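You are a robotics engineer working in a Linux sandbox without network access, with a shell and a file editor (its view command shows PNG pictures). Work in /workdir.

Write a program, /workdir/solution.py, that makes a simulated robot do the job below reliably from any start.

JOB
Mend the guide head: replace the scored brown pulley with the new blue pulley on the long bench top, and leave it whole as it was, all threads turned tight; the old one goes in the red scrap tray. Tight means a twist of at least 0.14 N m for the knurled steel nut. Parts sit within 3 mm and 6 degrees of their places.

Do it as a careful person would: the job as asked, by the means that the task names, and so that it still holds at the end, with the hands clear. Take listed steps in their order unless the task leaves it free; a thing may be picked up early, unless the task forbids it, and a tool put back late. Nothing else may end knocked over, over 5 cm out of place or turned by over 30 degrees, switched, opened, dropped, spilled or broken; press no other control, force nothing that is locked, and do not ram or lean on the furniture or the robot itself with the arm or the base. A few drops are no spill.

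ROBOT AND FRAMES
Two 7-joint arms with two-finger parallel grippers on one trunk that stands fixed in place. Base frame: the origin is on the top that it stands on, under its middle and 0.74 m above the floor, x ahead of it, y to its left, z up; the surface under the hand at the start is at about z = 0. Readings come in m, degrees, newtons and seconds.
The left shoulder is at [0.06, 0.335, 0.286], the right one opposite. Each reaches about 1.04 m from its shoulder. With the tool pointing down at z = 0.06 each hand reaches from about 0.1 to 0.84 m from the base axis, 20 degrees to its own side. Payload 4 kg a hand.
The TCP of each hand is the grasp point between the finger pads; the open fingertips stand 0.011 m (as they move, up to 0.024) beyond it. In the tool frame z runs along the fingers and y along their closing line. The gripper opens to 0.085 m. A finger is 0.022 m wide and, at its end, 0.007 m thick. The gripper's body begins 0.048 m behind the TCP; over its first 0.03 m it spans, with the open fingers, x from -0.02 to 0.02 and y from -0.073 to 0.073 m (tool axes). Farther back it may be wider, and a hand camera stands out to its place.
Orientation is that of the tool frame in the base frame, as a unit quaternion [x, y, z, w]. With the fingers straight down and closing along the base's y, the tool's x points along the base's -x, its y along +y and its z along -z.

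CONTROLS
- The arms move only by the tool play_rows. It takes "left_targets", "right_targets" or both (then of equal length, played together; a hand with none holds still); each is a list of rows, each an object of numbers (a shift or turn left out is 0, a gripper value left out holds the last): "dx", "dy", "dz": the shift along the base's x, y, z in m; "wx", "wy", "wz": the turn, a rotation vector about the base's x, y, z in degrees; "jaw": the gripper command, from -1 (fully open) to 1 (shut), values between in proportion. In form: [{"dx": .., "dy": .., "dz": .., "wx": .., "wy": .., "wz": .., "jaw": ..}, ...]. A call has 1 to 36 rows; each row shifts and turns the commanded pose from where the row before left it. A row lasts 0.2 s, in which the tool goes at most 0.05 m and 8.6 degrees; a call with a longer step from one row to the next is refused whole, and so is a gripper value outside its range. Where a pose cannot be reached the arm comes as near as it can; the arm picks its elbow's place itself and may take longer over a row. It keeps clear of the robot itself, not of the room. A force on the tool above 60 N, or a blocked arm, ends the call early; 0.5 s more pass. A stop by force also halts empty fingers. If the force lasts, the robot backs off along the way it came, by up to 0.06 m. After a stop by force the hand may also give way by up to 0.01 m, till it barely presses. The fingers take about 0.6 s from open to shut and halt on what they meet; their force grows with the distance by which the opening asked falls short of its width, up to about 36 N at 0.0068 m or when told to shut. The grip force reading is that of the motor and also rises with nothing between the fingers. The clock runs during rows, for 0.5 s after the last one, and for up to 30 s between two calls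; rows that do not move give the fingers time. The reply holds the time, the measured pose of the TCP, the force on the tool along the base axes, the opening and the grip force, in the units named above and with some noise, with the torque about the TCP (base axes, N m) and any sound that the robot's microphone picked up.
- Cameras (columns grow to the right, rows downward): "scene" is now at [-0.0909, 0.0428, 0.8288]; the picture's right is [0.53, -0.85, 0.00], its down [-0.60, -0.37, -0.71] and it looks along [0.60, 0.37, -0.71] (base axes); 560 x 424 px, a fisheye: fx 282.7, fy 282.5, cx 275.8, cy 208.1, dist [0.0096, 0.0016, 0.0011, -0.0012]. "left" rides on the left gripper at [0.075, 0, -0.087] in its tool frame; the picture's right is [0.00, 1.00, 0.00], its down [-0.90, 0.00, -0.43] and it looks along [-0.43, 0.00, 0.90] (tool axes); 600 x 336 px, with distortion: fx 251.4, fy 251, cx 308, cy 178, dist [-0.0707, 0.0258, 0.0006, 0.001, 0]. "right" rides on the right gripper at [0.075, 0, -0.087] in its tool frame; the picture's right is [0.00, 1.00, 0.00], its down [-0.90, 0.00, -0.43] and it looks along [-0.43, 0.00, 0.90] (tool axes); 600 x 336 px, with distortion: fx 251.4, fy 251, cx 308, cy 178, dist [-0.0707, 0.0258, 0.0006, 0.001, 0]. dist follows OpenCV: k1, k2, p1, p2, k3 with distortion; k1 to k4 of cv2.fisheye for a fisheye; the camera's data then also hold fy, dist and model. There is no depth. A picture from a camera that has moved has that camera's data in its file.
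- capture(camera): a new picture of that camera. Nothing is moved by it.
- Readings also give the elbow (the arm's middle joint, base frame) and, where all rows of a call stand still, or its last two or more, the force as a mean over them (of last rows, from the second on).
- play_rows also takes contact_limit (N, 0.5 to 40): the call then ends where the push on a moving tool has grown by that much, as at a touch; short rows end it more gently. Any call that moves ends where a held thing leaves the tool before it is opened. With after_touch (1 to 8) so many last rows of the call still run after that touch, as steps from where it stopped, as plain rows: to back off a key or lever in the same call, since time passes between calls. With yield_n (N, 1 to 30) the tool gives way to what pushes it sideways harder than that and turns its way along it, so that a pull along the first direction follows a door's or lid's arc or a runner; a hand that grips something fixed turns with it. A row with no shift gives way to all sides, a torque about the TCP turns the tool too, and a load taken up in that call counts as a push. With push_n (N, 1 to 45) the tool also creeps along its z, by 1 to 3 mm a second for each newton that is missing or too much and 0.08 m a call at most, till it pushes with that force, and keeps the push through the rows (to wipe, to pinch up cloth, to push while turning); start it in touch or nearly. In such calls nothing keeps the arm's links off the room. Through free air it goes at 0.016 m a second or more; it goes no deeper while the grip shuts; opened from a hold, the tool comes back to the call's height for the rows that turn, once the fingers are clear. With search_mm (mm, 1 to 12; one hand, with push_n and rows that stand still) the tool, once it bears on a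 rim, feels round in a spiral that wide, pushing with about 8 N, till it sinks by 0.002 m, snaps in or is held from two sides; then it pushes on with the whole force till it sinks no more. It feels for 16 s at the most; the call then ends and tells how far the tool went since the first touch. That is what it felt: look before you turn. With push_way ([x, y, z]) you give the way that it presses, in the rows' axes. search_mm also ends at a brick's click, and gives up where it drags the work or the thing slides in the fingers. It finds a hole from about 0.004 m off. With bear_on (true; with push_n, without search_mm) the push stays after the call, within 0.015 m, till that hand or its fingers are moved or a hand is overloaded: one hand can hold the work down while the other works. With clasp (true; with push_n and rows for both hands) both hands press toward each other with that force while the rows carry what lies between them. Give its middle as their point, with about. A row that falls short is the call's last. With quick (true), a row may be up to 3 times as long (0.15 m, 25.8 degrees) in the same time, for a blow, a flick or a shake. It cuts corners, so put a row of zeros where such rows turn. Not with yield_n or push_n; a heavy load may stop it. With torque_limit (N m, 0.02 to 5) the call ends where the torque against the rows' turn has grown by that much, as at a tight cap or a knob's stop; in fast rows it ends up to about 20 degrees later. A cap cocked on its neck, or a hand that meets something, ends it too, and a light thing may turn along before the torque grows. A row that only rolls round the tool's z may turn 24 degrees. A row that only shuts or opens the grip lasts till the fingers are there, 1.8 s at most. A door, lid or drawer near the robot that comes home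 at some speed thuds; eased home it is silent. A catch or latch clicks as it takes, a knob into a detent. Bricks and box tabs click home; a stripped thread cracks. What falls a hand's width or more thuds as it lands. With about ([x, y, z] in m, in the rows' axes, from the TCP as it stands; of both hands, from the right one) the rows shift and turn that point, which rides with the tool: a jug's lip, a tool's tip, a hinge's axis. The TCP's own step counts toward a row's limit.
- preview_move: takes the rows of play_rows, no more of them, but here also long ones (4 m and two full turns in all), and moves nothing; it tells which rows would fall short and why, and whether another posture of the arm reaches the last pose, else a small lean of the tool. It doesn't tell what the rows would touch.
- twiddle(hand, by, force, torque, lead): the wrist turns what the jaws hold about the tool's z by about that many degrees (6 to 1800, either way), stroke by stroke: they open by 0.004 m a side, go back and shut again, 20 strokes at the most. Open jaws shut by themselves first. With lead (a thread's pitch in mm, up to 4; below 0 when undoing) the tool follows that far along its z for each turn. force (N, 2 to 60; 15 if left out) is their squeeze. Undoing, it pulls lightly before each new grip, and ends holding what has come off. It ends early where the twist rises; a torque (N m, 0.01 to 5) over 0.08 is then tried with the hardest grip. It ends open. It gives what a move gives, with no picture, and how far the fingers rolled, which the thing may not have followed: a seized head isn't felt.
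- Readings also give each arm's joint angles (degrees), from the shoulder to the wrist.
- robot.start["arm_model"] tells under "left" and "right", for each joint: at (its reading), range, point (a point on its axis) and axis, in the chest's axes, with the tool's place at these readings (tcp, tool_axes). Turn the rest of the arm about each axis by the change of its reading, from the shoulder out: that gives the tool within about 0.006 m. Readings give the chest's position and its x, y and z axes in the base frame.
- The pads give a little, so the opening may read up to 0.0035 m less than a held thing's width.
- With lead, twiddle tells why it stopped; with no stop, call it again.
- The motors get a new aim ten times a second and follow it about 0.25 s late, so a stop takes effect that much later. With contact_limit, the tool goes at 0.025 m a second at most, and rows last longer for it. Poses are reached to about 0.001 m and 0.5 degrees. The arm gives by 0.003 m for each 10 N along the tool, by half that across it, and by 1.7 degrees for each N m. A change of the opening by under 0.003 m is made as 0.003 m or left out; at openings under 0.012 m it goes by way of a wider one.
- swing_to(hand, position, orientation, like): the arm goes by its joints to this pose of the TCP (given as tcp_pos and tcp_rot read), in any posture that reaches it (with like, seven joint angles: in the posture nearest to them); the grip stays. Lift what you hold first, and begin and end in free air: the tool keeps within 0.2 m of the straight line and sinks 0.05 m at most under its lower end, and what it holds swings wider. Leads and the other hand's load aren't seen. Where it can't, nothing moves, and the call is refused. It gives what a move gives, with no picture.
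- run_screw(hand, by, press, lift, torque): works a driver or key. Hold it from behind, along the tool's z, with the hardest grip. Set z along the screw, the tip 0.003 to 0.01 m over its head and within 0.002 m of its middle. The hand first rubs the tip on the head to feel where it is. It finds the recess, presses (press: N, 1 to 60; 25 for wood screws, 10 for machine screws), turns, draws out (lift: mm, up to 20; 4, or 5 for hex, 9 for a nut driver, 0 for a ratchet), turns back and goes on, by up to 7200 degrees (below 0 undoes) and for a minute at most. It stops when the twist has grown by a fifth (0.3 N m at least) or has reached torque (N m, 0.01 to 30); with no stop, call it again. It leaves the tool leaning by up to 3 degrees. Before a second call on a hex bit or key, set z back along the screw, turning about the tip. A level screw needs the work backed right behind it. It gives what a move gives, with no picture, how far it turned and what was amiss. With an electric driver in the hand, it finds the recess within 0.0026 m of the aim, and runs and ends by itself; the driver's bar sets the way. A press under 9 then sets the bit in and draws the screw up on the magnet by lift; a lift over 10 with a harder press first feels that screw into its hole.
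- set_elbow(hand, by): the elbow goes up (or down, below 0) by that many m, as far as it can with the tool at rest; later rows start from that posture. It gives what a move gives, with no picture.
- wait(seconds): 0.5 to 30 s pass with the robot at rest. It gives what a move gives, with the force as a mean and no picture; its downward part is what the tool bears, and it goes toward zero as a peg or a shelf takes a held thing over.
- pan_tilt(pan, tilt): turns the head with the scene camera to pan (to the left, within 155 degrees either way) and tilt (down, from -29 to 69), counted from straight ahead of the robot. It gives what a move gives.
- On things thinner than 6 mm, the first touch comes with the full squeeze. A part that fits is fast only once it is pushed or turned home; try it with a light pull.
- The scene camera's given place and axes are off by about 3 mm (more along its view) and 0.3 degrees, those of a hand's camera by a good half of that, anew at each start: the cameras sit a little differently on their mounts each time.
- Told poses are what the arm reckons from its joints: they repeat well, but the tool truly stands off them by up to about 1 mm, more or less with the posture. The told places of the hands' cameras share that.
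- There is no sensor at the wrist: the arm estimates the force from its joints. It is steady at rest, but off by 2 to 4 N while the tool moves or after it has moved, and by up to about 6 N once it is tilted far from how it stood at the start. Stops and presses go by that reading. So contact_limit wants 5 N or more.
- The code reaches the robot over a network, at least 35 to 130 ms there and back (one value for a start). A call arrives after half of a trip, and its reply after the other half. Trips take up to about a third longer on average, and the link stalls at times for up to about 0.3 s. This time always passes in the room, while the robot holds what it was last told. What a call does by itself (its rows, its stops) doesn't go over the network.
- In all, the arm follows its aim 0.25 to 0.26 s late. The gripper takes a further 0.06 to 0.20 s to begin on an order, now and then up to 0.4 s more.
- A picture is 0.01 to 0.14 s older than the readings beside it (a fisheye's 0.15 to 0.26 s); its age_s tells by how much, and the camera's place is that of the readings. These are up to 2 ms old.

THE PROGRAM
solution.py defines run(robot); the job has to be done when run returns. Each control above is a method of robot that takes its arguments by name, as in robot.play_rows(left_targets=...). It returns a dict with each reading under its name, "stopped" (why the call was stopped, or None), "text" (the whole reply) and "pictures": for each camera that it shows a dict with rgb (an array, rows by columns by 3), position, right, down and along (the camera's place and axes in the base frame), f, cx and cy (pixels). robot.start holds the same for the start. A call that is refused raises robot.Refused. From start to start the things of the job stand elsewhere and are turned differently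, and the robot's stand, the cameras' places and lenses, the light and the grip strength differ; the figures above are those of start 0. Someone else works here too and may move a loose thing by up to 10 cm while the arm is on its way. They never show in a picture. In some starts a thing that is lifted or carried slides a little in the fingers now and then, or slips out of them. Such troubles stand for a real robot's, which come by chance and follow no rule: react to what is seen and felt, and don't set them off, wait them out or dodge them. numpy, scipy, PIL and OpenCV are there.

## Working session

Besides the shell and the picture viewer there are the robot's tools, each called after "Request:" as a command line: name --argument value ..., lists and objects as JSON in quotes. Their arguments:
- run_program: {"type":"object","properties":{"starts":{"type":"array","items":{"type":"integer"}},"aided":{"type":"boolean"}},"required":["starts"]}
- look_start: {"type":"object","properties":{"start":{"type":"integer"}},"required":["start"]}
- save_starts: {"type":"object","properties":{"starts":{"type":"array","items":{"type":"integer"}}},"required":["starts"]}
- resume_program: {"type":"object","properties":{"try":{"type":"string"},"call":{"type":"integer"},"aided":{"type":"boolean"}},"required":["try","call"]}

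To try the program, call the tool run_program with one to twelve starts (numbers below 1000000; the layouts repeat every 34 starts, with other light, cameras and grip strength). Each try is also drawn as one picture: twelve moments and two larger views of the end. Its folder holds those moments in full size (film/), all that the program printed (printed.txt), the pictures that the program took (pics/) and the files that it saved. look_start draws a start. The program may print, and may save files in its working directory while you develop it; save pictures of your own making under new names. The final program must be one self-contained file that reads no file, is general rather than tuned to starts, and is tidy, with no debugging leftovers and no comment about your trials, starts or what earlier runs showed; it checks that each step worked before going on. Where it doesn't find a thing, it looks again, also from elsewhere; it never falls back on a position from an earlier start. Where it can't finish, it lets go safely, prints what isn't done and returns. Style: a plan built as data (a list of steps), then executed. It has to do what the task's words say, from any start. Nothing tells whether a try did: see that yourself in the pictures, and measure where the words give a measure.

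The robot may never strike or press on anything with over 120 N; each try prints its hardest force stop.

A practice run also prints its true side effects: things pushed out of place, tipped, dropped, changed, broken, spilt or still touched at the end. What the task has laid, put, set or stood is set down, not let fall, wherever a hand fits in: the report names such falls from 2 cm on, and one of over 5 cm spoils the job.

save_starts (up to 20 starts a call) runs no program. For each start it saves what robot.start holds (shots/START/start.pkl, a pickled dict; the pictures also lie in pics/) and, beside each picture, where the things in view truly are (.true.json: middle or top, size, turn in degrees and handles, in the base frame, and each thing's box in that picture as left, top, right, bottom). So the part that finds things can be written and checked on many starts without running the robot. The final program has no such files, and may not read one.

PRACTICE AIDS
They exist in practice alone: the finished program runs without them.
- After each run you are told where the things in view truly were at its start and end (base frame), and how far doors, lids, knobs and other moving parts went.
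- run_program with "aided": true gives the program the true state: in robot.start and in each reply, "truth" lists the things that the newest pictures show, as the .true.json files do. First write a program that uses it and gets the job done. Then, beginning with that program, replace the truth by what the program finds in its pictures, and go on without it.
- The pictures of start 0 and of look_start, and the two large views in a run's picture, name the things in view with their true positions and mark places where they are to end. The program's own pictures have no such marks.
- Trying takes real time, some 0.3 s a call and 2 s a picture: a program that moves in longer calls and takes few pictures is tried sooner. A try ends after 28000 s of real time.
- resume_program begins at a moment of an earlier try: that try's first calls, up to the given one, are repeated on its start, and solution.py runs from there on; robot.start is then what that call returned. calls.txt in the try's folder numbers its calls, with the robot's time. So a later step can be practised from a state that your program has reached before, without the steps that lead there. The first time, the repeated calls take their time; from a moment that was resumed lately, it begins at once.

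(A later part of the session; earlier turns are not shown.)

```bash
cd /workdir; for r in runs/017_*; do echo "== $r"; grep -E '^(DROP|RESULT|GAVEUP|PRINT|HELD|Trace)' $r/log.txt | grep -v ^DROP | cut -c1-150 | uniq -c; done
```

```text
== runs/017_start34
      1 HELD <cap held [0.3329, 0.3465, 0.0765] t0>
      1 RESULT <cap loose [0.3181, 0.3411, 0.0772] t7> good ([0.318, 0.341, 0.077], 0) [-0.014, 0.007, 0.077]
      1 HELD <cap held [0.3054, 0.4318, 0.0075] t0>
      1 RESULT <cap loose [0.2664, 0.42, 0.0075] t180> good ([0.266, 0.419, 0.008], 180) [0.004, 0.099, 0.008]
      1 PRINT the cap cannot be gripped squarely
      1 HELD <cap held [0.4607, 0.3052, 0.0075] t0>
      1 HELD <far nut held [0.3047, 0.4602, 0.009] t0>
      1 RESULT <far nut loose [0.4506, 0.2048, 0.0121] t90> good ([0.451, 0.205, 0.013], 90) [-0.017, -0.184, 0.013]
      1 HELD <far nut held [0.3473, 0.1913, 0.009] t0>
      1 RESULT <far nut loose [0.407, 0.2258, 0.0121] t90> good ([0.407, 0.226, 0.013], 90) [-0.033, -0.138, 0.013]
      1 HELD <far nut held [0.3471, 0.1915, 0.009] t0>
      1 RESULT <far nut loose [0.3678, 0.3715, 0.0808] t91> good ([0.368, 0.371, 0.082], 90) [0.042, -0.007, 0.082]
      1 PRINT the far nut slipped out of the fingers
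      2 PRINT the far nut is not to be seen
      1 GAVEUP <far nut lost [0.3681, 0.3698, 0.0955] t91>
      1 HELD <near nut held [0.3048, 0.4589, 0.009] t0>
      1 RESULT <near nut loose [0.4421, 0.1867, 0.0121] t90> BAD ([0.319, 0.157, 0.013], 90) [-0.144, -0.124, 0.013]
      1 HELD <bridge held [0.3329, 0.3465, 0.0645] t0>
      1 RESULT <bridge loose [0.2208, 0.4654, 0.0045] t0> BAD ([0.213, 0.451, 0.005], 0) [-0.011, 0.159, 0.005]
      1 HELD <bridge held [0.2901, 0.446, 0.0045] t0>
      1 RESULT <bridge lost [0.336, 0.338, 0.104] t0> BAD ([0.374, 0.303, 0.02], 17) [-0.002, -0.06, 0.02]
      1 HELD <spacer held [0.3329, 0.3465, 0.054] t0>
      1 RESULT <spacer lost [0.3179, 0.3464, 0.1056] t0> BAD ([0.106, 0.436, 0.008], 90) [-0.097, 0.224, 0.008]
      1 HELD <old pulley held [0.3329, 0.3465, 0.039] t0>
      1 RESULT <old pulley lost [0.361, 0.3307, 0.1088] t0> BAD ([0.458, 0.32, 0.009], 0) [0.07, -0.107, 0.009]
      1 HELD <old pulley held [0.4592, 0.3198, 0.009] t0>
      1 RESULT <old pulley loose [0.1258, 0.4336, 0.009] t0> good ([0.126, 0.433, 0.009], 0) [-0.085, 0.207, 0.009]
      1 HELD <old pulley held [0.29, 0.4738, 0.009] t0>
      1 PRINT The guide head is mended.
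== runs/017_start39
      1 HELD <cap held [0.3316, 0.3464, 0.0765] t0>
      1 RESULT <cap loose [0.3149, 0.3173, 0.0763] t180> good ([0.316, 0.317, 0.077], 180) [-0.032, -0.01, 0.077]
      1 HELD <cap held [0.5148, 0.3879, 0.0075] t0>
      1 RESULT <cap loose [0.3321, 0.3463, 0.0785] t0> good ([0.333, 0.346, 0.078], 0) [0.001, -0.001, 0.078]
      1 HELD <cap held [0.3318, 0.3462, 0.0785] t0>
      1 HELD <far nut held [0.4587, 0.3329, 0.009] t0>
      1 RESULT <far nut lost [0.4055, 0.4487, 0.1084] t0> BAD ([-0.092, 2.474, -0.728], 49) [1.205, 1.804, -0.728]
      1 HELD <near nut held [0.4584, 0.3326, 0.009] t0>
      1 RESULT <near nut loose [0.3832, 0.2274, 0.009] t180> BAD ([-0.092, 2.474, -0.728], 49) [1.205, 1.804, -0.728]
      1 HELD <bridge held [0.3316, 0.3464, 0.0645] t0>
      1 RESULT <bridge loose [0.417, 0.289, 0.0045] t0> BAD None None
      1 HELD <spacer held [0.3316, 0.3464, 0.054] t0>
      1 RESULT <spacer loose [0.2184, 0.4307, 0.006] t0> BAD None None
      1 HELD <old pulley held [0.3316, 0.3464, 0.039] t0>
      1 RESULT <old pulley loose [0.3981, 0.304, 0.0156] t15> good ([0.399, 0.304, 0.015], 15) [0.018, -0.078, 0.015]
      1 HELD <old pulley held [0.515, 0.3883, 0.009] t0>
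      1 RESULT <old pulley loose [0.334, 0.3862, 0.0441] t37> good ([0.335, 0.386, 0.044], 142) [0.03, 0.026, 0.044]
      2 PRINT the fingers met something above the old pulley
      1 HELD <old pulley held [0.5027, 0.3753, 0.009] t0>
      1 PRINT The guide head is mended.
== runs/017_start44
      1 HELD <cap held [0.2963, 0.3825, 0.0765] t0>
      1 RESULT <cap loose [0.2806, 0.1432, 0.0075] t180> good ([0.281, 0.143, 0.008], 180) [-0.18, -0.159, 0.008]
      1 HELD <cap held [0.3261, 0.2707, 0.0075] t0>
      1 RESULT <cap loose [0.1062, 0.386, 0.0075] t180> good ([0.107, 0.385, 0.008], 180) [-0.132, 0.135, 0.008]
      1 HELD <cap held [0.2811, 0.4826, 0.0075] t0>
      1 HELD <far nut held [0.3248, 0.2705, 0.009] t0>
      1 RESULT <far nut lost [0.3384, 0.4883, 0.109] t0> BAD ([-1.868, 0.41, -0.727], 90) [-1.514, 1.547, -0.727]
      1 HELD <near nut held [0.3248, 0.2701, 0.009] t0>
      1 RESULT <near nut lost [0.2624, 0.3598, 0.1088] t0> BAD ([-1.868, 0.41, -0.727], 90) [-1.514, 1.547, -0.727]
      1 HELD <bridge held [0.2963, 0.3825, 0.0645] t0>
      1 RESULT <bridge loose [0.5476, 0.5144, 0.0225] t85> BAD ([0.36, 0.328, 0.005], 0) [0.007, -0.084, 0.005]
      1 HELD <bridge held [0.324, 0.2124, 0.0045] t0>
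      1 RESULT <bridge lost [0.2902, 0.3565, 0.1043] t0> BAD ([0.313, 0.319, 0.005], 0) [-0.033, -0.057, 0.005]
      3 PRINT there is no room to take the bridge
      1 GAVEUP <bridge loose [0.313, 0.319, 0.005] t0>
      1 HELD <spacer held [0.2963, 0.3825, 0.054] t0>
      1 RESULT <spacer loose [0.4257, 0.3413, 0.006] t0> good ([0.426, 0.341, 0.006], 180) [0.063, -0.121, 0.006]
      3 PRINT the fingers met something above the spacer
      1 GAVEUP <spacer lost [0.4259, 0.3414, 0.006] t0>
      1 HELD <old pulley held [0.2963, 0.3825, 0.039] t0>
      1 RESULT <old pulley loose [0.1983, 0.4375, 0.009] t0> good ([0.199, 0.437, 0.009], 0) [-0.03, 0.107, 0.009]
      1 HELD <old pulley held [0.2255, 0.5386, 0.009] t0>
      1 RESULT <old pulley loose [0.3563, 0.3029, 0.009] t0> BAD None None
      1 PRINT The guide head is mended.
== runs/017_start53
      1 HELD <cap held [0.3332, 0.3467, 0.0765] t0>
      1 RESULT <cap lost [0.365, 0.4046, 0.1076] t0> BAD ([-0.238, 1.286, -0.732], 0) [0.261, 1.068, -0.732]
      1 HELD <far nut held [0.4329, 0.3031, 0.009] t0>
      1 RESULT <far nut lost [0.3878, 0.3631, 0.109] t0> BAD ([0.511, 0.317, 0.009], 180) [0.105, -0.147, 0.009]
      1 HELD <near nut held [0.432, 0.3043, 0.009] t0>
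      1 RESULT <near nut loose [0.3493, 0.2025, 0.009] t0> good ([0.348, 0.202, 0.009], 0) [-0.092, -0.113, 0.009]
      1 HELD <near nut held [0.3495, 0.203, 0.009] t0>
      1 RESULT <near nut lost [0.356, 0.2704, 0.1088] t0> BAD ([0.369, 0.281, 0.027], 180) [-0.021, -0.072, 0.027]
      1 PRINT the bridge slipped out of the fingers
      1 HELD <bridge held [0.3333, 0.3474, 0.0645] t0>
      1 RESULT <bridge loose [0.3335, 0.3471, 0.0645] t0> good ([0.333, 0.347, 0.065], 0) [0.0, 0.0, 0.065]
      1 HELD <bridge held [0.3336, 0.3474, 0.0645] t0>
      1 RESULT <bridge loose [0.3333, 0.3468, 0.0645] t0> good ([0.333, 0.347, 0.065], 0) [0.0, 0.0, 0.065]
      1 HELD <bridge held [0.333, 0.3466, 0.0645] t0>
      1 HELD <spacer held [0.3332, 0.3467, 0.054] t0>
      1 RESULT <spacer lost [0.2696, 0.3625, 0.1057] t0> BAD ([0.242, 0.397, 0.008], 90) [-0.029, 0.1, 0.008]
      1 HELD <old pulley held [0.3332, 0.3467, 0.039] t0>
      1 RESULT <old pulley loose [0.379, 0.1834, 0.0247] t58> good ([0.379, 0.183, 0.025], 121) [-0.083, -0.148, 0.025]
      1 HELD <old pulley held [0.4334, 0.5597, 0.009] t0>
      1 RESULT <old pulley lost [0.3617, 0.3742, 0.1089] t0> BAD ([-0.009, -0.093, 0.025], 90) [-0.553, -0.069, 0.025]
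      1 PRINT The guide head is mended.
== runs/017_start58
      1 HELD <cap held [0.3677, 0.3814, 0.0765] t0>
      1 RESULT <cap loose [0.3675, 0.3811, 0.0785] t0> good ([0.367, 0.382, 0.078], 0) [-0.0, 0.001, 0.078]
      1 HELD <cap held [0.3676, 0.3814, 0.0785] t0>
      1 RESULT <cap loose [0.42, 0.1966, 0.0075] t180> good ([0.42, 0.197, 0.008], 180) [-0.093, -0.167, 0.008]
      1 HELD <cap held [0.4116, 0.2792, 0.0075] t0>
      1 HELD <far nut held [0.3112, 0.4653, 0.009] t0>
      1 RESULT <far nut lost [0.4504, 0.4392, 0.1088] t0> BAD ([0.295, 2.857, -0.727], 90) [1.697, 1.804, -0.727]
      1 PRINT the near nut slipped out of the fingers
      1 HELD <near nut held [0.2977, 0.4518, 0.009] t0>
      1 RESULT <near nut loose [0.2361, 0.4616, 0.009] t180> BAD ([0.295, 2.857, -0.727], 90) [1.697, 1.804, -0.727]
      1 HELD <bridge held [0.3677, 0.3814, 0.0645] t0>
      1 RESULT <bridge loose [0.4083, 0.3395, 0.0045] t0> good ([0.411, 0.343, 0.005], 0) [0.004, -0.058, 0.005]
      3 PRINT there is no room to take the bridge
      1 GAVEUP <bridge loose [0.4083, 0.3395, 0.0045] t0>
      1 HELD <spacer held [0.3677, 0.3814, 0.054] t0>
      1 RESULT <spacer loose [0.5483, 0.3719, 0.0088] t90> good ([0.548, 0.372, 0.008], 90) [0.121, -0.134, 0.008]
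      1 HELD <spacer held [0.5514, 0.3953, 0.006] t0>
      1 RESULT <spacer loose [0.3283, 0.3779, 0.0296] t89> good ([0.328, 0.378, 0.03], 90) [-0.03, 0.026, 0.03]
      3 PRINT there is no room to take the spacer
      1 GAVEUP <spacer loose [0.3283, 0.3779, 0.0296] t89>
      1 HELD <old pulley held [0.3677, 0.3814, 0.039] t0>
      1 RESULT <old pulley loose [0.3676, 0.3813, 0.039] t0> good ([0.368, 0.382, 0.039], 0) [0.001, 0.0, 0.039]
      1 HELD <old pulley held [0.3677, 0.3815, 0.039] t0>
      1 RESULT <old pulley loose [0.4626, 0.2524, 0.009] t0> good ([0.463, 0.253, 0.009], 180) [-0.023, -0.158, 0.009]
      1 HELD <old pulley held [0.4626, 0.2524, 0.009] t0>
      1 PRINT The guide head is mended.
== runs/017_start61
      1 HELD <cap held [0.3325, 0.4177, 0.0765] t0>
      1 RESULT <cap loose [0.3141, 0.403, 0.0767] t1> good ([0.314, 0.403, 0.077], 0) [-0.023, 0.003, 0.077]
      1 HELD <cap held [0.314, 0.4025, 0.0767] t1>
      1 RESULT <cap lost [0.3843, 0.4395, 0.1076] t1> BAD ([0.445, 0.384, 0.009], 90) [0.055, -0.104, 0.009]
      1 HELD <far nut held [0.2762, 0.503, 0.009] t0>
      1 RESULT <far nut loose [0.1216, 0.335, 0.0121] t90> good ([0.121, 0.334, 0.013], 90) [-0.208, 0.091, 0.013]
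      1 PRINT the arm did not get through (stopped in row 6 (left hand): the arm was blocked (arm near the robot's body); the commanded pose is now the measur
      2 PRINT there is no room to take the far nut
      1 GAVEUP <far nut loose [0.1216, 0.335, 0.0121] t90>
      1 HELD <near nut held [0.39, 0.3339, 0.009] t0>
      1 RESULT <near nut lost [0.2955, 0.3611, 0.1079] t0> BAD ([0.116, 0.328, 0.012], 90) [-0.216, 0.09, 0.012]
      1 HELD <bridge held [0.3325, 0.4177, 0.0645] t0>
      1 RESULT <bridge loose [0.3566, 0.3921, 0.012] t90> BAD ([0.397, 0.35, 0.005], 0) [-0.003, -0.093, 0.005]
      1 HELD <bridge held [0.3974, 0.351, 0.005] t0>
      1 RESULT <bridge loose [0.3038, 0.4825, 0.0045] t0> good ([0.303, 0.482, 0.005], 0) [0.025, 0.066, 0.005]
      3 PRINT there is no room to take the bridge
      1 GAVEUP <bridge loose [0.3038, 0.4825, 0.0045] t0>
      1 HELD <spacer held [0.3325, 0.4177, 0.054] t0>
      1 RESULT <spacer loose [0.2582, 0.5042, 0.006] t0> good ([0.258, 0.504, 0.006], 180) [0.009, 0.114, 0.006]
      1 HELD <spacer held [0.2581, 0.5044, 0.006] t0>
      1 RESULT <spacer lost [0.3085, 0.4022, 0.1059] t0> BAD ([0.313, 0.409, 0.056], 90) [-0.02, 0.008, 0.056]
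      1 HELD <old pulley held [0.3325, 0.4177, 0.039] t0>
      1 RESULT <old pulley loose [0.3218, 0.38, 0.0472] t53> good ([0.321, 0.379, 0.047], 127) [-0.036, -0.019, 0.047]
      1 PRINT the fingers met something above the old pulley
      1 PRINT the old pulley is not where it was
      1 HELD <old pulley held [0.3689, 0.3072, 0.009] t0>
      1 RESULT <old pulley loose [0.3908, 0.2279, 0.009] t0> good ([0.391, 0.227, 0.009], 0) [-0.094, -0.176, 0.009]
      1 HELD <old pulley held [0.3908, 0.2278, 0.009] t0>
      1 PRINT The guide head is mended.
```

```bash
cd /workdir; wc -l src/*.py; cat dev/build.sh; cat src/a_base.py
```

```text
  294 src/a_base.py
  187 src/b_arm.py
  218 src/c_sight.py
  206 src/c_view.py
  289 src/d_hand.py
  145 src/e_eyes.py
  266 src/f_job.py
   82 src/y_drop.py
  152 src/z_debug.py
 1839 total
#!/bin/bash
# build.sh [extra files] -> solution.py
cd /workdir/src; cat a_base.py b_arm.py c_view.py c_sight.py d_hand.py e_eyes.py f_job.py "$@" > ../solution.py; python3 -c "import ast;ast.parse(open('/workdir/solution.py').read())"
"""Mend the guide head: swap its scored pulley for the new one and build it up again.

The left arm does the work and measures with its own camera; the right arm only stands
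clear. Lengths are in metres and angles in degrees, in the robot's base frame.
"""
import re
from dataclasses import dataclass, field, replace
from functools import cached_property, lru_cache
from heapq import heapify, heappop, heappush
from itertools import islice, product

import cv2
import numpy as np
from scipy.optimize import least_squares
from scipy.spatial.transform import Rotation

UP = np.array([0.0, 0.0, 1.0])


class Trouble(Exception):
    """A step did not come out as it should."""


# ------------------------------------------------------------------------------ geometry

def about_z(angle):
    c, s = np.cos(np.radians(angle)), np.sin(np.radians(angle))
    return np.array([[c, -s, 0.0], [s, c, 0.0], [0.0, 0.0, 1.0]])


def about_y(angle):
    c, s = np.cos(np.radians(angle)), np.sin(np.radians(angle))
    return np.array([[c, 0.0, s], [0.0, 1.0, 0.0], [-s, 0.0, c]])


def wrap(angle, period=360.0):
    return (angle + period / 2) % period - period / 2


def bearing(vector):
    return float(np.degrees(np.arctan2(vector[1], vector[0])))


def level(point, z=0.0):
    return np.array([point[0], point[1], z])


def apart(a, b):
    """The distance between two points as seen from above."""
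    return float(np.hypot(a[0] - b[0], a[1] - b[1]))


def unit(vectors):
    return vectors / (np.linalg.norm(vectors, axis=-1, keepdims=True) + 1e-12)


def best_first(options, surcharge):
    """Yield the items of (cost, item) pairs, the cheapest first.

    An item's surcharge is only reckoned when its turn comes; None rules it out.
    """
    queue = [(cost, index, False, item) for index, (cost, item) in enumerate(options)]
    heapify(queue)
    while queue:
        cost, index, charged, item = heappop(queue)
        if charged:
            yield item
        elif (extra := surcharge(item)) is not None:
            heappush(queue, (cost + extra, index, True, item))


@dataclass(frozen=True, eq=False)
class Solid:
    """A prism with rounded corners; `foot` is the middle of its underside."""
    foot: np.ndarray
    length: float
    width: float
    height: float
    axes: np.ndarray = field(default_factory=lambda: np.eye(3))
    corner: float = 0.0
    slope: float = 0.0      # how far its long sides lean in, per unit of height

    def distance(self, points):
        q = (points - self.foot) @ self.axes
        x = np.abs(q[..., 0]) - self.length / 2 + self.corner
        y = np.abs(q[..., 1]) - self.width / 2 + self.corner + self.slope * q[..., 2]
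        y = y / np.hypot(1.0, self.slope)
        side = np.hypot(np.maximum(x, 0), np.maximum(y, 0)) + np.minimum(np.maximum(x, y), 0)
        side = side - self.corner
        cover = np.abs(q[..., 2] - self.height / 2) - self.height / 2
        return (np.hypot(np.maximum(side, 0), np.maximum(cover, 0))
                + np.minimum(np.maximum(side, cover), 0))

    def outline(self, spacing):
        """Points round its underside, and the outward normals there."""
        a, b = self.length / 2 - self.corner, self.width / 2 - self.corner
        points, normals = [], []
        for quarter, (x, y) in enumerate([(a, b), (-a, b), (-a, -b), (a, -b)]):
            turn = about_z(90 * quarter)
            count = int(np.ceil(self.corner * np.pi / 2 / spacing))
            for k in range(count):
                normals.append(turn @ about_z(90 * (k + 0.5) / count)[:, 0])
                points.append([x, y, 0] + self.corner * normals[-1])
            side = 2 * (b if quarter % 2 else a)
            count = int(round(side / spacing))
            for k in range(count):
                normals.append(turn[:, 1])
                points.append([x, y, 0] + turn @ [-side * (k + 0.5) / count, self.corner, 0])
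        return self.foot + np.array(points) @ self.axes.T, np.array(normals) @ self.axes.T

    def rims(self, spacing):
        """Points round its underside and round its top."""
        lower = self.outline(spacing)[0]
        return np.vstack([lower, lower + self.height * self.axes[:, 2]])

    def moved(self, shift, axes):
        return replace(self, foot=shift + axes @ self.foot, axes=axes @ self.axes)


def disc(foot, diameter, height):
    return Solid(np.asarray(foot, float), diameter, diameter, height, corner=diameter / 2)


def distances(solids, points, within=0.05):
    """How far each point is from the nearest solid, told exactly up to `within`."""
    least = np.full(points.shape[:-1], within)
    flat = points.reshape(-1, 3)
    low, high = flat.min(axis=0), flat.max(axis=0)
    for solid in solids:
        reach = np.linalg.norm([solid.length / 2, solid.width / 2, solid.height]) + within
        if np.linalg.norm(solid.foot - np.clip(solid.foot, low, high)) < reach:
            least = np.minimum(least, solid.distance(points))
    return least


# ------------------------------------------------------------------ the head and its parts

@dataclass(frozen=True, eq=False)
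class Kind:
    """The shape of a part, about its own middle, and how it is fitted and held."""
    length: float
    width: float
    height: float
    colour: str
    seat: float             # height of its underside when it is fitted
    toe: float              # how far above its underside the fingertips hold it
    upper: tuple = ()       # circles on its upper face, as (offset along it, diameter)
    lower: tuple = ()       # circles on its lower face
    collar: tuple = ()      # diameter and height of a narrower foot
    bevel: float = 0.0      # how far its rims show below its upper face
    proud: float = 0.0      # how far above its seat it rests when it is merely put on

    @property
    def reversible(self):
        return self.upper == self.lower and not self.collar

    @property
    def oblong(self):
        return self.length > self.width

    @property
    def tiers(self):
        foot, step = -UP * self.height / 2, self.collar[1] if self.collar else 0.0
        body = Solid(foot + step * UP, self.length, self.width, self.height - step,
                     corner=self.width / 2)
        return [body] + ([disc(foot, *self.collar)] if self.collar else [])

    @cached_property
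    def skin(self):
        """Points on its rims and along the middle of its faces."""
        spine = product(np.arange(-11, 12) * 0.006 if self.oblong else [0], [0],
                        (-self.height / 2, self.height / 2))
        return np.vstack([tier.rims(0.004) for tier in self.tiers] + list(spine))

    def extent(self, axes, direction):
        """How far it reaches from its middle in a direction."""
        return (self.skin @ (direction @ axes)).max()


AXLE_GAP = 0.066
AXLE_TOP = {-1: 0.084, 0: 0.0775, 1: 0.084}
HUB = ((0.0, 0.022), (0.0, 0.0105))
HOLES = tuple((axle * AXLE_GAP, 0.0095) for axle in AXLE_TOP)
PULLEY = Kind(0.050, 0.050, 0.018, 'blue', 0.030, 0.003, HUB, HUB, bevel=0.0008)
SCORED = replace(PULLEY, colour='brown')
SPACER = Kind(0.018, 0.018, 0.012, 'yellow', 0.048, 0.0015, ((0.0, 0.0115),), ((0.0, 0.0115),))
BRIDGE = Kind(0.164, 0.024, 0.009, 'black', 0.060, 0.0015, HOLES, HOLES)
NUT = Kind(0.0245, 0.0245, 0.018, 'steel', 0.069, 0.005, ((0.0, 0.0074),), ((0.0, 0.0074),),
           (0.015, 0.0055), proud=0.0085)
CAP = Kind(0.0185, 0.0185, 0.015, 'yellow', 0.069, 0.003, (), ((0.0, 0.009),),
           bevel=0.002, proud=0.002)
BENCH_TOP = Solid(np.array([0.0, 0.0, -0.1]), 4.0, 4.0, 0.1)
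PITCH = 0.00125
THREAD_TURNS = 6.0
TRAY_SIZE = (0.13, 0.10, 0.035)
TRAY_FLOOR = 0.004
LEAFLET_SIZE = (0.42, 0.31, 0.268)     # a wedge on its leaning face
LEAFLET_SLOPE = 0.577
WORK_DEPTH = 0.34       # from the head to the back of the bench, where the hand keeps out


@dataclass(eq=False)
class Part:
    name: str
    kind: Kind
    axle: int                   # -1 near, 0 middle, 1 far
    state: str = 'fitted'       # or 'loose', 'held', 'lost', 'scrapped'
    centre: np.ndarray = None
    axes: np.ndarray = field(default_factory=lambda: np.eye(3))

    @property
    def solids(self):
        return [tier.moved(self.centre, self.axes) for tier in self.kind.tiers]

    @property
    def tilt(self):
        return float(np.degrees(np.arccos(np.clip(self.axes[2, 2], -1, 1))))


class Bench:
    """What is known about the things on the bench."""

    def __init__(self):
        self.centre, self.axes = None, None     # of the head; its x runs to the far end
        self.tray = None
        self.leaflet = None
        self.parts = {part.name: part for part in [
            Part('near pulley', PULLEY, -1), Part('far pulley', PULLEY, 1),
            Part('old pulley', SCORED, 0), Part('new pulley', PULLEY, 0, 'lost'),
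            Part('near spacer', SPACER, -1), Part('far spacer', SPACER, 1),
            Part('spacer', SPACER, 0), Part('bridge', BRIDGE, 0),
            Part('near nut', NUT, -1), Part('far nut', NUT, 1), Part('cap', CAP, 0)]}

    @property
    def yaw(self):
        return bearing(self.axes[:, 0])

    def on_head(self, along, across=0.0, z=0.0):
        return self.centre + self.axes @ [along, across, z]

    def seat_of(self, part):
        """Where the middle of a part belongs."""
        return self.on_head(part.axle * AXLE_GAP, z=part.kind.seat + part.kind.height / 2)

    def rest_of(self, part):
        """Where its middle comes to rest when it is merely put on."""
        return self.seat_of(part) + part.kind.proud * UP

    def seated(self, part):
        """A part as it would be when fitted."""
        return replace(part, centre=self.seat_of(part), axes=self.axes)

    def put_head(self, centre, yaw):
        self.centre, self.axes = centre, about_z(yaw)
        for part in self.those('fitted'):
            part.centre, part.axes = self.seat_of(part), self.axes

    def those(self, *states):
        return [part for part in self.parts.values() if part.state in states]

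    def frame(self):
        """The fixed parts of the head: plate, bar, clamps and axles."""
        solids = [Solid(self.centre, 0.27, 0.08, 0.008, self.axes),
                  Solid(self.centre, 0.206, 0.056, 0.024, self.axes)]
        solids += [Solid(self.on_head(end * 0.11), 0.03, 0.02, 0.039, self.axes) for end in (-1, 1)]
        return solids + [disc(self.on_head(axle * AXLE_GAP), 0.008, top)
                         for axle, top in AXLE_TOP.items()]

    def tray_walls(self):
        length, width, height = TRAY_SIZE
        walls = [wall for side in (-0.5, 0.5) for wall in (
            Solid(np.array([side * length, 0, 0]), 0.005, width, height),
            Solid(np.array([0, side * width, 0]), length, 0.005, height))]
        walls.append(Solid(np.zeros(3), length, width, TRAY_FLOOR))
        return [wall.moved(self.tray.foot, self.tray.axes) for wall in walls]

    def surroundings(self, but=None):
        """Everything that stands about the head."""
        solids = [BENCH_TOP, COLUMN, TRUNK]
        if self.leaflet:
            side = np.sign((self.leaflet.foot - self.centre) @ self.axes[:, 1])
            beyond = Solid(self.on_head(0, side * (WORK_DEPTH + 0.5)), 4.0, 1.0, 2.0, self.axes)
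            solids += [self.leaflet, beyond]
        solids += self.tray_walls() if self.tray else []
        return solids + self.solids_of(self.those('loose', 'scrapped'), but)

    def everything(self, but=None):
        head = [] if self.centre is None else self.frame() + self.solids_of(self.those('fitted'), but)
        return self.surroundings(but) + head

    @staticmethod
    def solids_of(parts, but=None):
        return [solid for part in parts if but is None or part.name != but.name
                for solid in part.solids]
```

```bash
cd /workdir; cat src/b_arm.py src/c_view.py
```

```text
# ------------------------------------------------------------------------------- the arm

SHOULDER = np.array([0.06, 0.335, 0.286])
COLUMN = disc([0.06, 0.332, 0.0], 0.094, 0.36)
TRUNK = disc([0.0, 0.0, 0.0], 0.11, 0.8)
TOOL_LENGTH = 0.3095
FULL_OPENING = 0.085
LENS = np.array([0.075, 0.0, -0.087])       # the hand camera's place in the tool frame
GAZE = np.array([-0.428, 0.0, 0.904])


@dataclass(frozen=True, eq=False)
class Pose:
    """A pose of the tool: pointing down, leant about its closing line, turned by yaw.

    Yaw is not wrapped, so it also tells how far the wrist is wound.
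    """
    at: np.ndarray
    yaw: float
    lean: float = 0.0

    @property
    def axes(self):
        c, s = np.cos(np.radians(self.lean)), np.sin(np.radians(self.lean))
        return about_z(self.yaw) @ np.array([[-c, 0, -s], [0, 1, 0], [s, 0, -c]])

    def shifted(self, by):
        return replace(self, at=self.at + by)

    def raised(self, by):
        return self.shifted(by * UP)

    def turned(self, by, pivot):
        return Pose(pivot + about_z(by) @ (self.at - pivot), self.yaw + by, self.lean)

    @property
    def hanging(self):
        """The upright pose under the same wrist."""
        return Pose(level(self.wrist, self.at[2]), self.yaw)

    @property
    def winding(self):
        """About what the last joint reads in this pose."""
        return bearing(self.wrist - SHOULDER) - 180 - self.yaw

    @property
    def wrist(self):
        return self.at - TOOL_LENGTH * self.axes[:, 2]

    def in_reach(self, winding=150, spare=0.0):
        wrist = self.wrist
        span = wrist - SHOULDER
        return (0.254 + spare < np.linalg.norm(span) < 0.71 - spare and np.hypot(*span[:2]) > 0.12
                and abs(self.winding) < winding and np.hypot(*wrist[:2]) > 0.125 + spare)


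def fingertip(opening):
    """How far the fingertips stand beyond the TCP."""
    return float(np.interp(opening, [0.025, 0.05, 0.065, 0.085], [0.024, 0.021, 0.0175, 0.011]))


@lru_cache(maxsize=None)
def hand_points(opening):
    """Points on the skin of the gripper and its cameras, in the tool frame."""
    tip, inner = fingertip(opening), opening / 2
    outer = max(inner + 0.033, 0.06)
    boxes = [((-0.011, 0.011), (inner, inner + 0.007), (tip, tip)),
             ((-0.011, 0.011), (inner, inner + 0.013), (tip - 0.036, tip - 0.012)),
             ((-0.02, 0.02), (inner + 0.01, inner + 0.033), (tip - 0.036, tip - 0.036)),
             ((-0.02, 0.02), (outer, outer), (-0.085, -0.035)),
             ((-0.02, 0.02), (0.0, outer), (-0.048, -0.048)),
             ((0.04, 0.1), (0.0, 0.022), (-0.078, -0.078)),
             ((0.1, 0.1), (0.0, 0.022), (-0.12, -0.09)),
             ((0.09, 0.09), (0.0, 0.046), (-0.175, -0.135))]
    half = [point for box in boxes for point in product(
        *(np.linspace(low, high, int(np.ceil((high - low) / 0.0125)) + 1) for low, high in box))]
    half += [(0.048 * np.cos(a), 0.048 * np.sin(a), -back)
             for a in np.radians(range(0, 181, 30)) for back in np.arange(0.078, 0.32, 0.03)]
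    return np.vstack([half, np.array(half) * [1, -1, 1]])


def between(start, goal, bulge=0.0):
    """Poses a row apart from start to goal, with the wrist on an arc round the shoulder."""
    a, b = start.wrist - SHOULDER, goal.wrist - SHOULDER

    def on_arc(t):
        pose = Pose((1 - t) * start.at + t * goal.at, (1 - t) * start.yaw + t * goal.yaw,
                    (1 - t) * start.lean + t * goal.lean)
        radius = (1 - t) * np.hypot(*a[:2]) + t * np.hypot(*b[:2]) + bulge * np.sin(np.pi * t)
        wrist = SHOULDER + radius * about_z(bearing(a) + t * wrap(bearing(b) - bearing(a)))[:, 0]
        return pose.shifted(level(wrist - pose.wrist))

    steps = np.linalg.norm(np.diff([on_arc(t).at for t in np.linspace(0, 1, 9)], axis=0), axis=1)
    count = int(np.ceil(max(1, 8 * steps.max() / 0.03,
                            np.hypot(goal.yaw - start.yaw, goal.lean - start.lean) / 8)))
    return [on_arc(t) for t in np.arange(1, count + 1) / count]


def line(start, goal, step):
    count = int(np.ceil(max(1, np.linalg.norm(goal.at - start.at) / step,
                            np.hypot(goal.yaw - start.yaw, goal.lean - start.lean) / 8)))
    return [Pose((1 - t) * start.at + t * goal.at, (1 - t) * start.yaw + t * goal.yaw,
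                 (1 - t) * start.lean + t * goal.lean) for t in np.arange(1, count + 1) / count]


class Arm:
    """Turns lists of poses into rows and keeps track of the commanded pose."""

    def __init__(self, robot, side):
        self.robot, self.side, self.reply = robot, side, robot.start
        self.snaps = 0
        self.pose = Pose(self.at, 0.0)
        self.pose = replace(self.pose, yaw=self.pose.winding - self.read('joint angles')[6])
        self.resume()

    def read(self, name):
        return self.reply[f'{self.side}_{name}']

    @property
    def at(self):
        return np.array(self.read('tcp_pos'))

    @property
    def opening(self):
        return self.read('width')

    @property
    def axes(self):
        return Rotation.from_quat(self.read('tcp_rot')).as_matrix()

    def resume(self):
        """Go on from the measured pose."""
        self.aim, self.aim_axes = self.at, self.axes
        yaw = self.pose.yaw + wrap(bearing(self.axes[:, 1]) - 90 - self.pose.yaw)
        self.pose = Pose(self.at, yaw, np.degrees(np.arcsin(self.axes[2, 0])))

    def rows_for(self, poses):
        rows, aim, axes = [], self.aim, self.aim_axes
        for pose in poses:
            shift = np.round(pose.at - aim, 4)
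            turn = np.round(Rotation.from_matrix(pose.axes @ axes.T).as_rotvec(degrees=True), 1)
            aim, axes = aim + shift, Rotation.from_rotvec(turn, degrees=True).as_matrix() @ axes
            rows.append(dict(zip(('dx', 'dy', 'dz', 'wx', 'wy', 'wz'), map(float, [*shift, *turn]))))
        return rows, aim, axes

    def can_follow(self, poses):
        rows = self.rows_for(poses[::-int(np.ceil(len(poses) / 36))][::-1])[0]
        try:
            reply = self.robot.preview_move(**{f'{self.side}_targets': rows})
        except self.robot.Refused:
            return False
        return 'fall short' not in reply['text']

    def play(self, poses, opening=None, **options):
        """Set the jaws, then play one row for each pose; returns why it stopped early."""
        for first in range(0, max(len(poses), 1), 32):
            batch = poses[first:first + 32]
            rows, aim, axes = self.rows_for(batch)
            if rows and np.linalg.norm([rows[0][turn] for turn in ('wx', 'wy', 'wz')]) > 8.5:
                rows[:1] = [{name: value / 4 for name, value in rows[0].items()}] * 4
            if opening is not None and first == 0:
                rows.insert(0, {'jaw': 1 - 2 * min(opening, FULL_OPENING) / FULL_OPENING})
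            self.reply = self.robot.play_rows(**{f'{self.side}_targets': rows}, **options)
            self.snaps += bool(re.search(r'heard:.*(snap|click)', self.reply['text']))
            passed = [self.pose] + batch
            self.aim, self.aim_axes, self.pose = aim, axes, passed[-1]
            if self.reply['stopped'] or 'push_n' in options:
                self.pose = min(passed, key=lambda pose: np.linalg.norm(pose.axes - self.axes))
                self.resume()
                return self.reply['stopped']
        return None

    def settle(self):
        """In free air, take half of the remaining error into the reckoned aim."""
        error = Rotation.from_matrix(self.axes @ self.aim_axes.T).as_rotvec()
        if np.linalg.norm(self.at - self.aim) < 0.003 and np.linalg.norm(error) < 0.03:
            self.aim = (self.aim + self.at) / 2
            self.aim_axes = Rotation.from_rotvec(error / 2).as_matrix() @ self.aim_axes

    def move(self, goal, step=0.03, **options):
        return self.play(line(self.pose, goal, step), **options)

    def set_jaws(self, opening):
        self.play([], opening)
        return self.opening


# ------------------------------------------------------------------------------- pictures

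class View:
    """A picture from the hand camera, with its edges and the means to project into it."""

    def __init__(self, picture, opening, mount):
        self.picture, self.mount = picture, mount
        self.colour = cv2.GaussianBlur(picture['rgb'].astype(np.float32), (0, 0), 0.8)
        light = cv2.GaussianBlur(self.colour.mean(axis=2), (0, 0), 3)[..., None] + 25
        gx, gy = (cv2.Sobel(self.colour, -1, *d) / (8 * light) for d in ((1, 0), (0, 1)))
        self.edges = np.dstack([(a * b).mean(axis=2) for a, b in ((gx, gx), (gx, gy), (gy, gy))])
        self.free = np.zeros(light.shape[:2], np.float32)
        self.free[3:-3, 3:-3] = 1
        self.mask_fingers(opening)

    def mask_fingers(self, opening):
        """Strike out the pixels that show the gripper itself."""
        skin = hand_points(opening)
        skin = skin[(skin[:, 0] < 0.03) & (skin[:, 2] > -0.06) & (np.abs(skin[:, 1]) >= opening / 2)]
        lens_axes = np.array([[0, 1, 0], np.cross(GAZE, [0, 1, 0]), GAZE])
        for side in (-1, 1):
            blank(self.free, self.through_lens((skin[skin[:, 1] * side > 0] - LENS) @ lens_axes.T), 6)

    @property
    def camera(self):
        """Place and axes of the camera, corrected by what is known of its mount."""
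        told = np.array([self.picture[axis] for axis in ('right', 'down', 'along')], float)
        turn = Rotation.from_rotvec(self.mount[3:], degrees=True).as_matrix()
        return np.array(self.picture['position']) + self.mount[:3] @ told, turn @ told

    def through_lens(self, seen):
        p = self.picture
        k1, k2, p1, p2, k3 = p['dist']
        depth = np.maximum(seen[..., 2], 0.005)
        x, y = seen[..., 0] / depth, seen[..., 1] / depth
        r2 = np.minimum(x * x + y * y, 2.5)
        scale = 1 + r2 * (k1 + r2 * (k2 + r2 * k3))
        x, y = (x * scale + 2 * p1 * x * y + p2 * (r2 + 2 * x * x),
                y * scale + 2 * p2 * x * y + p1 * (r2 + 2 * y * y))
        return np.stack([p['f'] * x + p['cx'], p['fy'] * y + p['cy']], axis=-1)

    def pixels(self, points):
        place, axes = self.camera
        return self.through_lens((points - place) @ axes.T)

    def rays(self, pixels):
        p = self.picture
        matrix = np.array([[p['f'], 0, p['cx']], [0, p['fy'], p['cy']], [0, 0, 1]])
        flat = cv2.undistortPoints(pixels.reshape(-1, 1, 2), matrix, np.array(p['dist'], float))
        return unit(np.column_stack([flat[:, 0], np.ones(len(flat))]) @ self.camera[1])

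    def sees(self, points, solids):
        """Which of the points are in the picture with none of the solids before them."""
        seen = sample(self.free, self.pixels(points)) > 0.9
        toward = unit(self.camera[0] - points[seen])[:, None]
        steps = np.r_[0.0015, 0.004:0.1:0.007, 0.11:0.26:0.03][:, None]
        if seen.any():
            line_of_sight = points[seen][:, None] + steps * toward
            seen[seen] = distances(solids, line_of_sight, 0.0).min(axis=1) > -0.0004
        return seen

    def edge_strength(self, pixels, normals):
        """How strong the edges are that run across these normals."""
        xx, xy, yy = np.moveaxis(sample(self.edges, pixels), -1, 0)
        nx, ny = normals[..., 0], normals[..., 1]
        across = np.maximum(xx * nx * nx + 2 * xy * nx * ny + yy * ny * ny, 0)
        return np.maximum(np.sqrt(across) - np.sqrt(np.maximum(xx + yy - across, 0)), 0)

    def likeness(self, colour, known=()):
        """For each pixel, from 0 to 1, how much it looks like that colour; known solids aside."""
        red, green, blue = np.moveaxis(np.log(self.colour + 12), -1, 0)
        grey = self.colour.mean(axis=2)
        bright = np.log((grey + 12) / (cv2.medianBlur(grey.astype(np.uint8), 61) + 12.0))
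        value = {'blue': blue - red - 0.2,
                 'yellow': green - blue - np.maximum(red - green - 0.3, 0) * 2 - 0.2,
                 'brown': np.minimum(green - blue, 2 * (red - green)) - 0.15,
                 'red': red - np.maximum(green, blue) - 0.25,
                 'black': -bright - 0.4,
                 'steel': 2 * np.abs(bright) - np.abs(red - blue) - 0.1}[colour]
        likeness = np.clip(value / 0.4, 0, 1).astype(np.float32)
        for solid in known:
            blank(likeness, self.pixels(solid.rims(0.006)), 2)
        return likeness


def blank(image, pixels, margin):
    """Clear the patch of an image that these pixels span."""
    hull = cv2.convexHull(np.clip(np.round(pixels), -5000, 5000).astype(np.int32))
    cv2.fillConvexPoly(image, hull, 0)
    cv2.polylines(image, [hull], True, 0, 2 * margin)


def sample(image, pixels):
    flat = pixels.reshape(-1, 2).astype(np.float32)
    padded = np.vstack([flat, np.zeros((1024 - len(flat) % 1024, 2), np.float32)])
    values = cv2.remap(image, padded.reshape(-1, 1024, 2), None, cv2.INTER_LINEAR)
    return values.reshape(len(padded), -1)[:len(flat)].reshape(pixels.shape[:-1] + image.shape[2:])


class Drawing:
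    """The lines of a thing that can show in a picture, as points in its own frame.

    Each point has the direction of its line and the normals of the two faces that meet
    there. A crease shows if either faces the camera, a round wall where only one does.
    """

    def __init__(self, parts, tops_only):
        self.solids, rows = [], []
        for kind, centre in parts:
            spacing, black = 0.0025 if kind.length < 0.03 else 0.005, kind.colour == 'black'
            tiers = [tier.moved(centre, np.eye(3)) for tier in kind.tiers]
            self.solids += tiers
            for tier in tiers:
                for point, normal in zip(*tier.outline(spacing)):
                    run, rise = np.cross(UP, normal), UP * (tier.height - kind.bevel)
                    rows.append((point + rise, run, UP, normal, not black))
                    if black or not tops_only:
                        rows.append((point, run, -UP, normal, not black))
                    if not (kind.oblong or tops_only):
                        half = run * spacing / tier.width
                        rows += [(point + rise * share, UP, normal - half, normal + half, False)
                                 for share in (0.2, 0.5, 0.8)]
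            for face, circles in ((UP, kind.upper), (-UP, kind.lower)):
                for offset, diameter in () if black else circles:
                    middle = centre + face * (kind.height / 2 - kind.bevel) + [offset, 0, 0]
                    circle = disc(middle, diameter, 0)
                    rows += [(point, np.cross(UP, normal), face, face, True)
                             for point, normal in zip(*circle.outline(0.0018))]
        self.points, self.runs, self.first, self.second, self.crease = map(np.array, zip(*rows))

    def showing(self, view, centre, axes):
        """Which points the thing itself lets the camera see."""
        toward = unit((view.camera[0] - centre) @ axes - self.points)
        first, second = (self.first * toward).sum(axis=1), (self.second * toward).sum(axis=1)
        shows = np.where(self.crease, np.maximum(first, second) > 0.1, first * second < 0)
        if len(self.solids) > 1:
            steps = np.r_[0.0015, 0.004:0.08:0.005][:, None]
            line_of_sight = self.points[shows][:, None] + steps * toward[shows][:, None]
            shows[shows] = distances(self.solids, line_of_sight, 0.0).min(axis=1) > -0.0004
        return shows

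    def lines(self, view, centre, axes, others=None):
        """The points that show, in its own frame, and their lines' normals in the picture."""
        shows = self.showing(view, centre, axes)
        if others is not None:
            shows[shows] = view.sees(centre + self.points[shows] @ axes.T, others)
        placed = centre + self.points[shows] @ axes.T
        run = view.pixels(placed + 0.001 * self.runs[shows] @ axes.T) - view.pixels(placed)
        return self.points[shows], unit(run[:, ::-1] * [1, -1])

    def match(self, views, centres, axes, others=None):
        """For each centre, the summed evidence of the pictures' edges for this drawing."""
        total = np.zeros(len(centres))
        for view in views:
            points, normals = self.lines(view, centres.mean(axis=0), axes, others)
            pixels = view.pixels(centres[:, None] + points @ axes.T)
            strength = view.edge_strength(pixels, normals)
            total += (sample(view.free, pixels) * (strength / (strength + 0.02) - 0.4)).sum(axis=1)
        return total


@lru_cache(maxsize=None)
def drawing_of(kind, tops_only=False):
    return Drawing([(kind, np.zeros(3))], tops_only)


def nearest_edges(view, pixels, normals, reach):
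    """The edge pixel that is met along each normal, and how far it can be trusted."""
    steps = np.arange(-reach, reach + 0.1, 0.5)
    strength = view.edge_strength(pixels[:, None] + steps[:, None] * normals[:, None], normals[:, None])
    peaks = np.zeros_like(strength)
    before, middle, after = strength[:, :-2], strength[:, 1:-1], strength[:, 2:]
    peaks[:, 1:-1] = middle * ((middle >= before) & (middle > after))
    best = np.clip((peaks * np.exp(-(steps / reach) ** 2)).argmax(axis=1), 1, len(steps) - 2)
    rows = np.arange(len(best))
    a, b, c = (strength[rows, best + k] for k in (-1, 0, 1))
    offset = steps[best] + 0.5 * np.clip((a - c) / (2 * (a - 2 * b + c) - 1e-9), -0.5, 0.5)
    return pixels + offset[:, None] * normals, peaks[rows, best] / (peaks[rows, best] + 0.04)


def fit(drawing, views, place, start, spread, others=(), reaches=(3, 2, 2), slides=None):
    """Adjust the numbers that `place` turns into a centre and axes till the drawing lies
    on the pictures' edges. Returns them and the share of its points that found an edge."""
    numbers = np.array(start, float)
    for reach in reaches:
        centre, axes = place(numbers)
        found = []
        for view, slide in zip(views, slides or [0] * len(views)):
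            points, normals = drawing.lines(view, centre, axes, others)
            pixels = view.pixels(centre + points @ axes.T) + slide
            found.append((view, points, normals, *nearest_edges(view, pixels, normals, reach)))
        slides = None

        def misses(numbers):
            centre, axes = place(numbers)
            return np.concatenate(
                [((view.pixels(centre + points @ axes.T) - edge) * normals).sum(axis=1) * trust
                 for view, points, normals, edge, trust in found] + [(numbers - start) / spread])

        numbers = least_squares(misses, numbers, loss='soft_l1', f_scale=0.3, x_scale=spread,
                                max_nfev=12).x
    trust = np.concatenate([item[-1] for item in found])
    good = (trust > 0.25) & (np.abs(misses(numbers)[:len(trust)]) < trust)
    return numbers, good.sum() / max(len(trust), 20)
```

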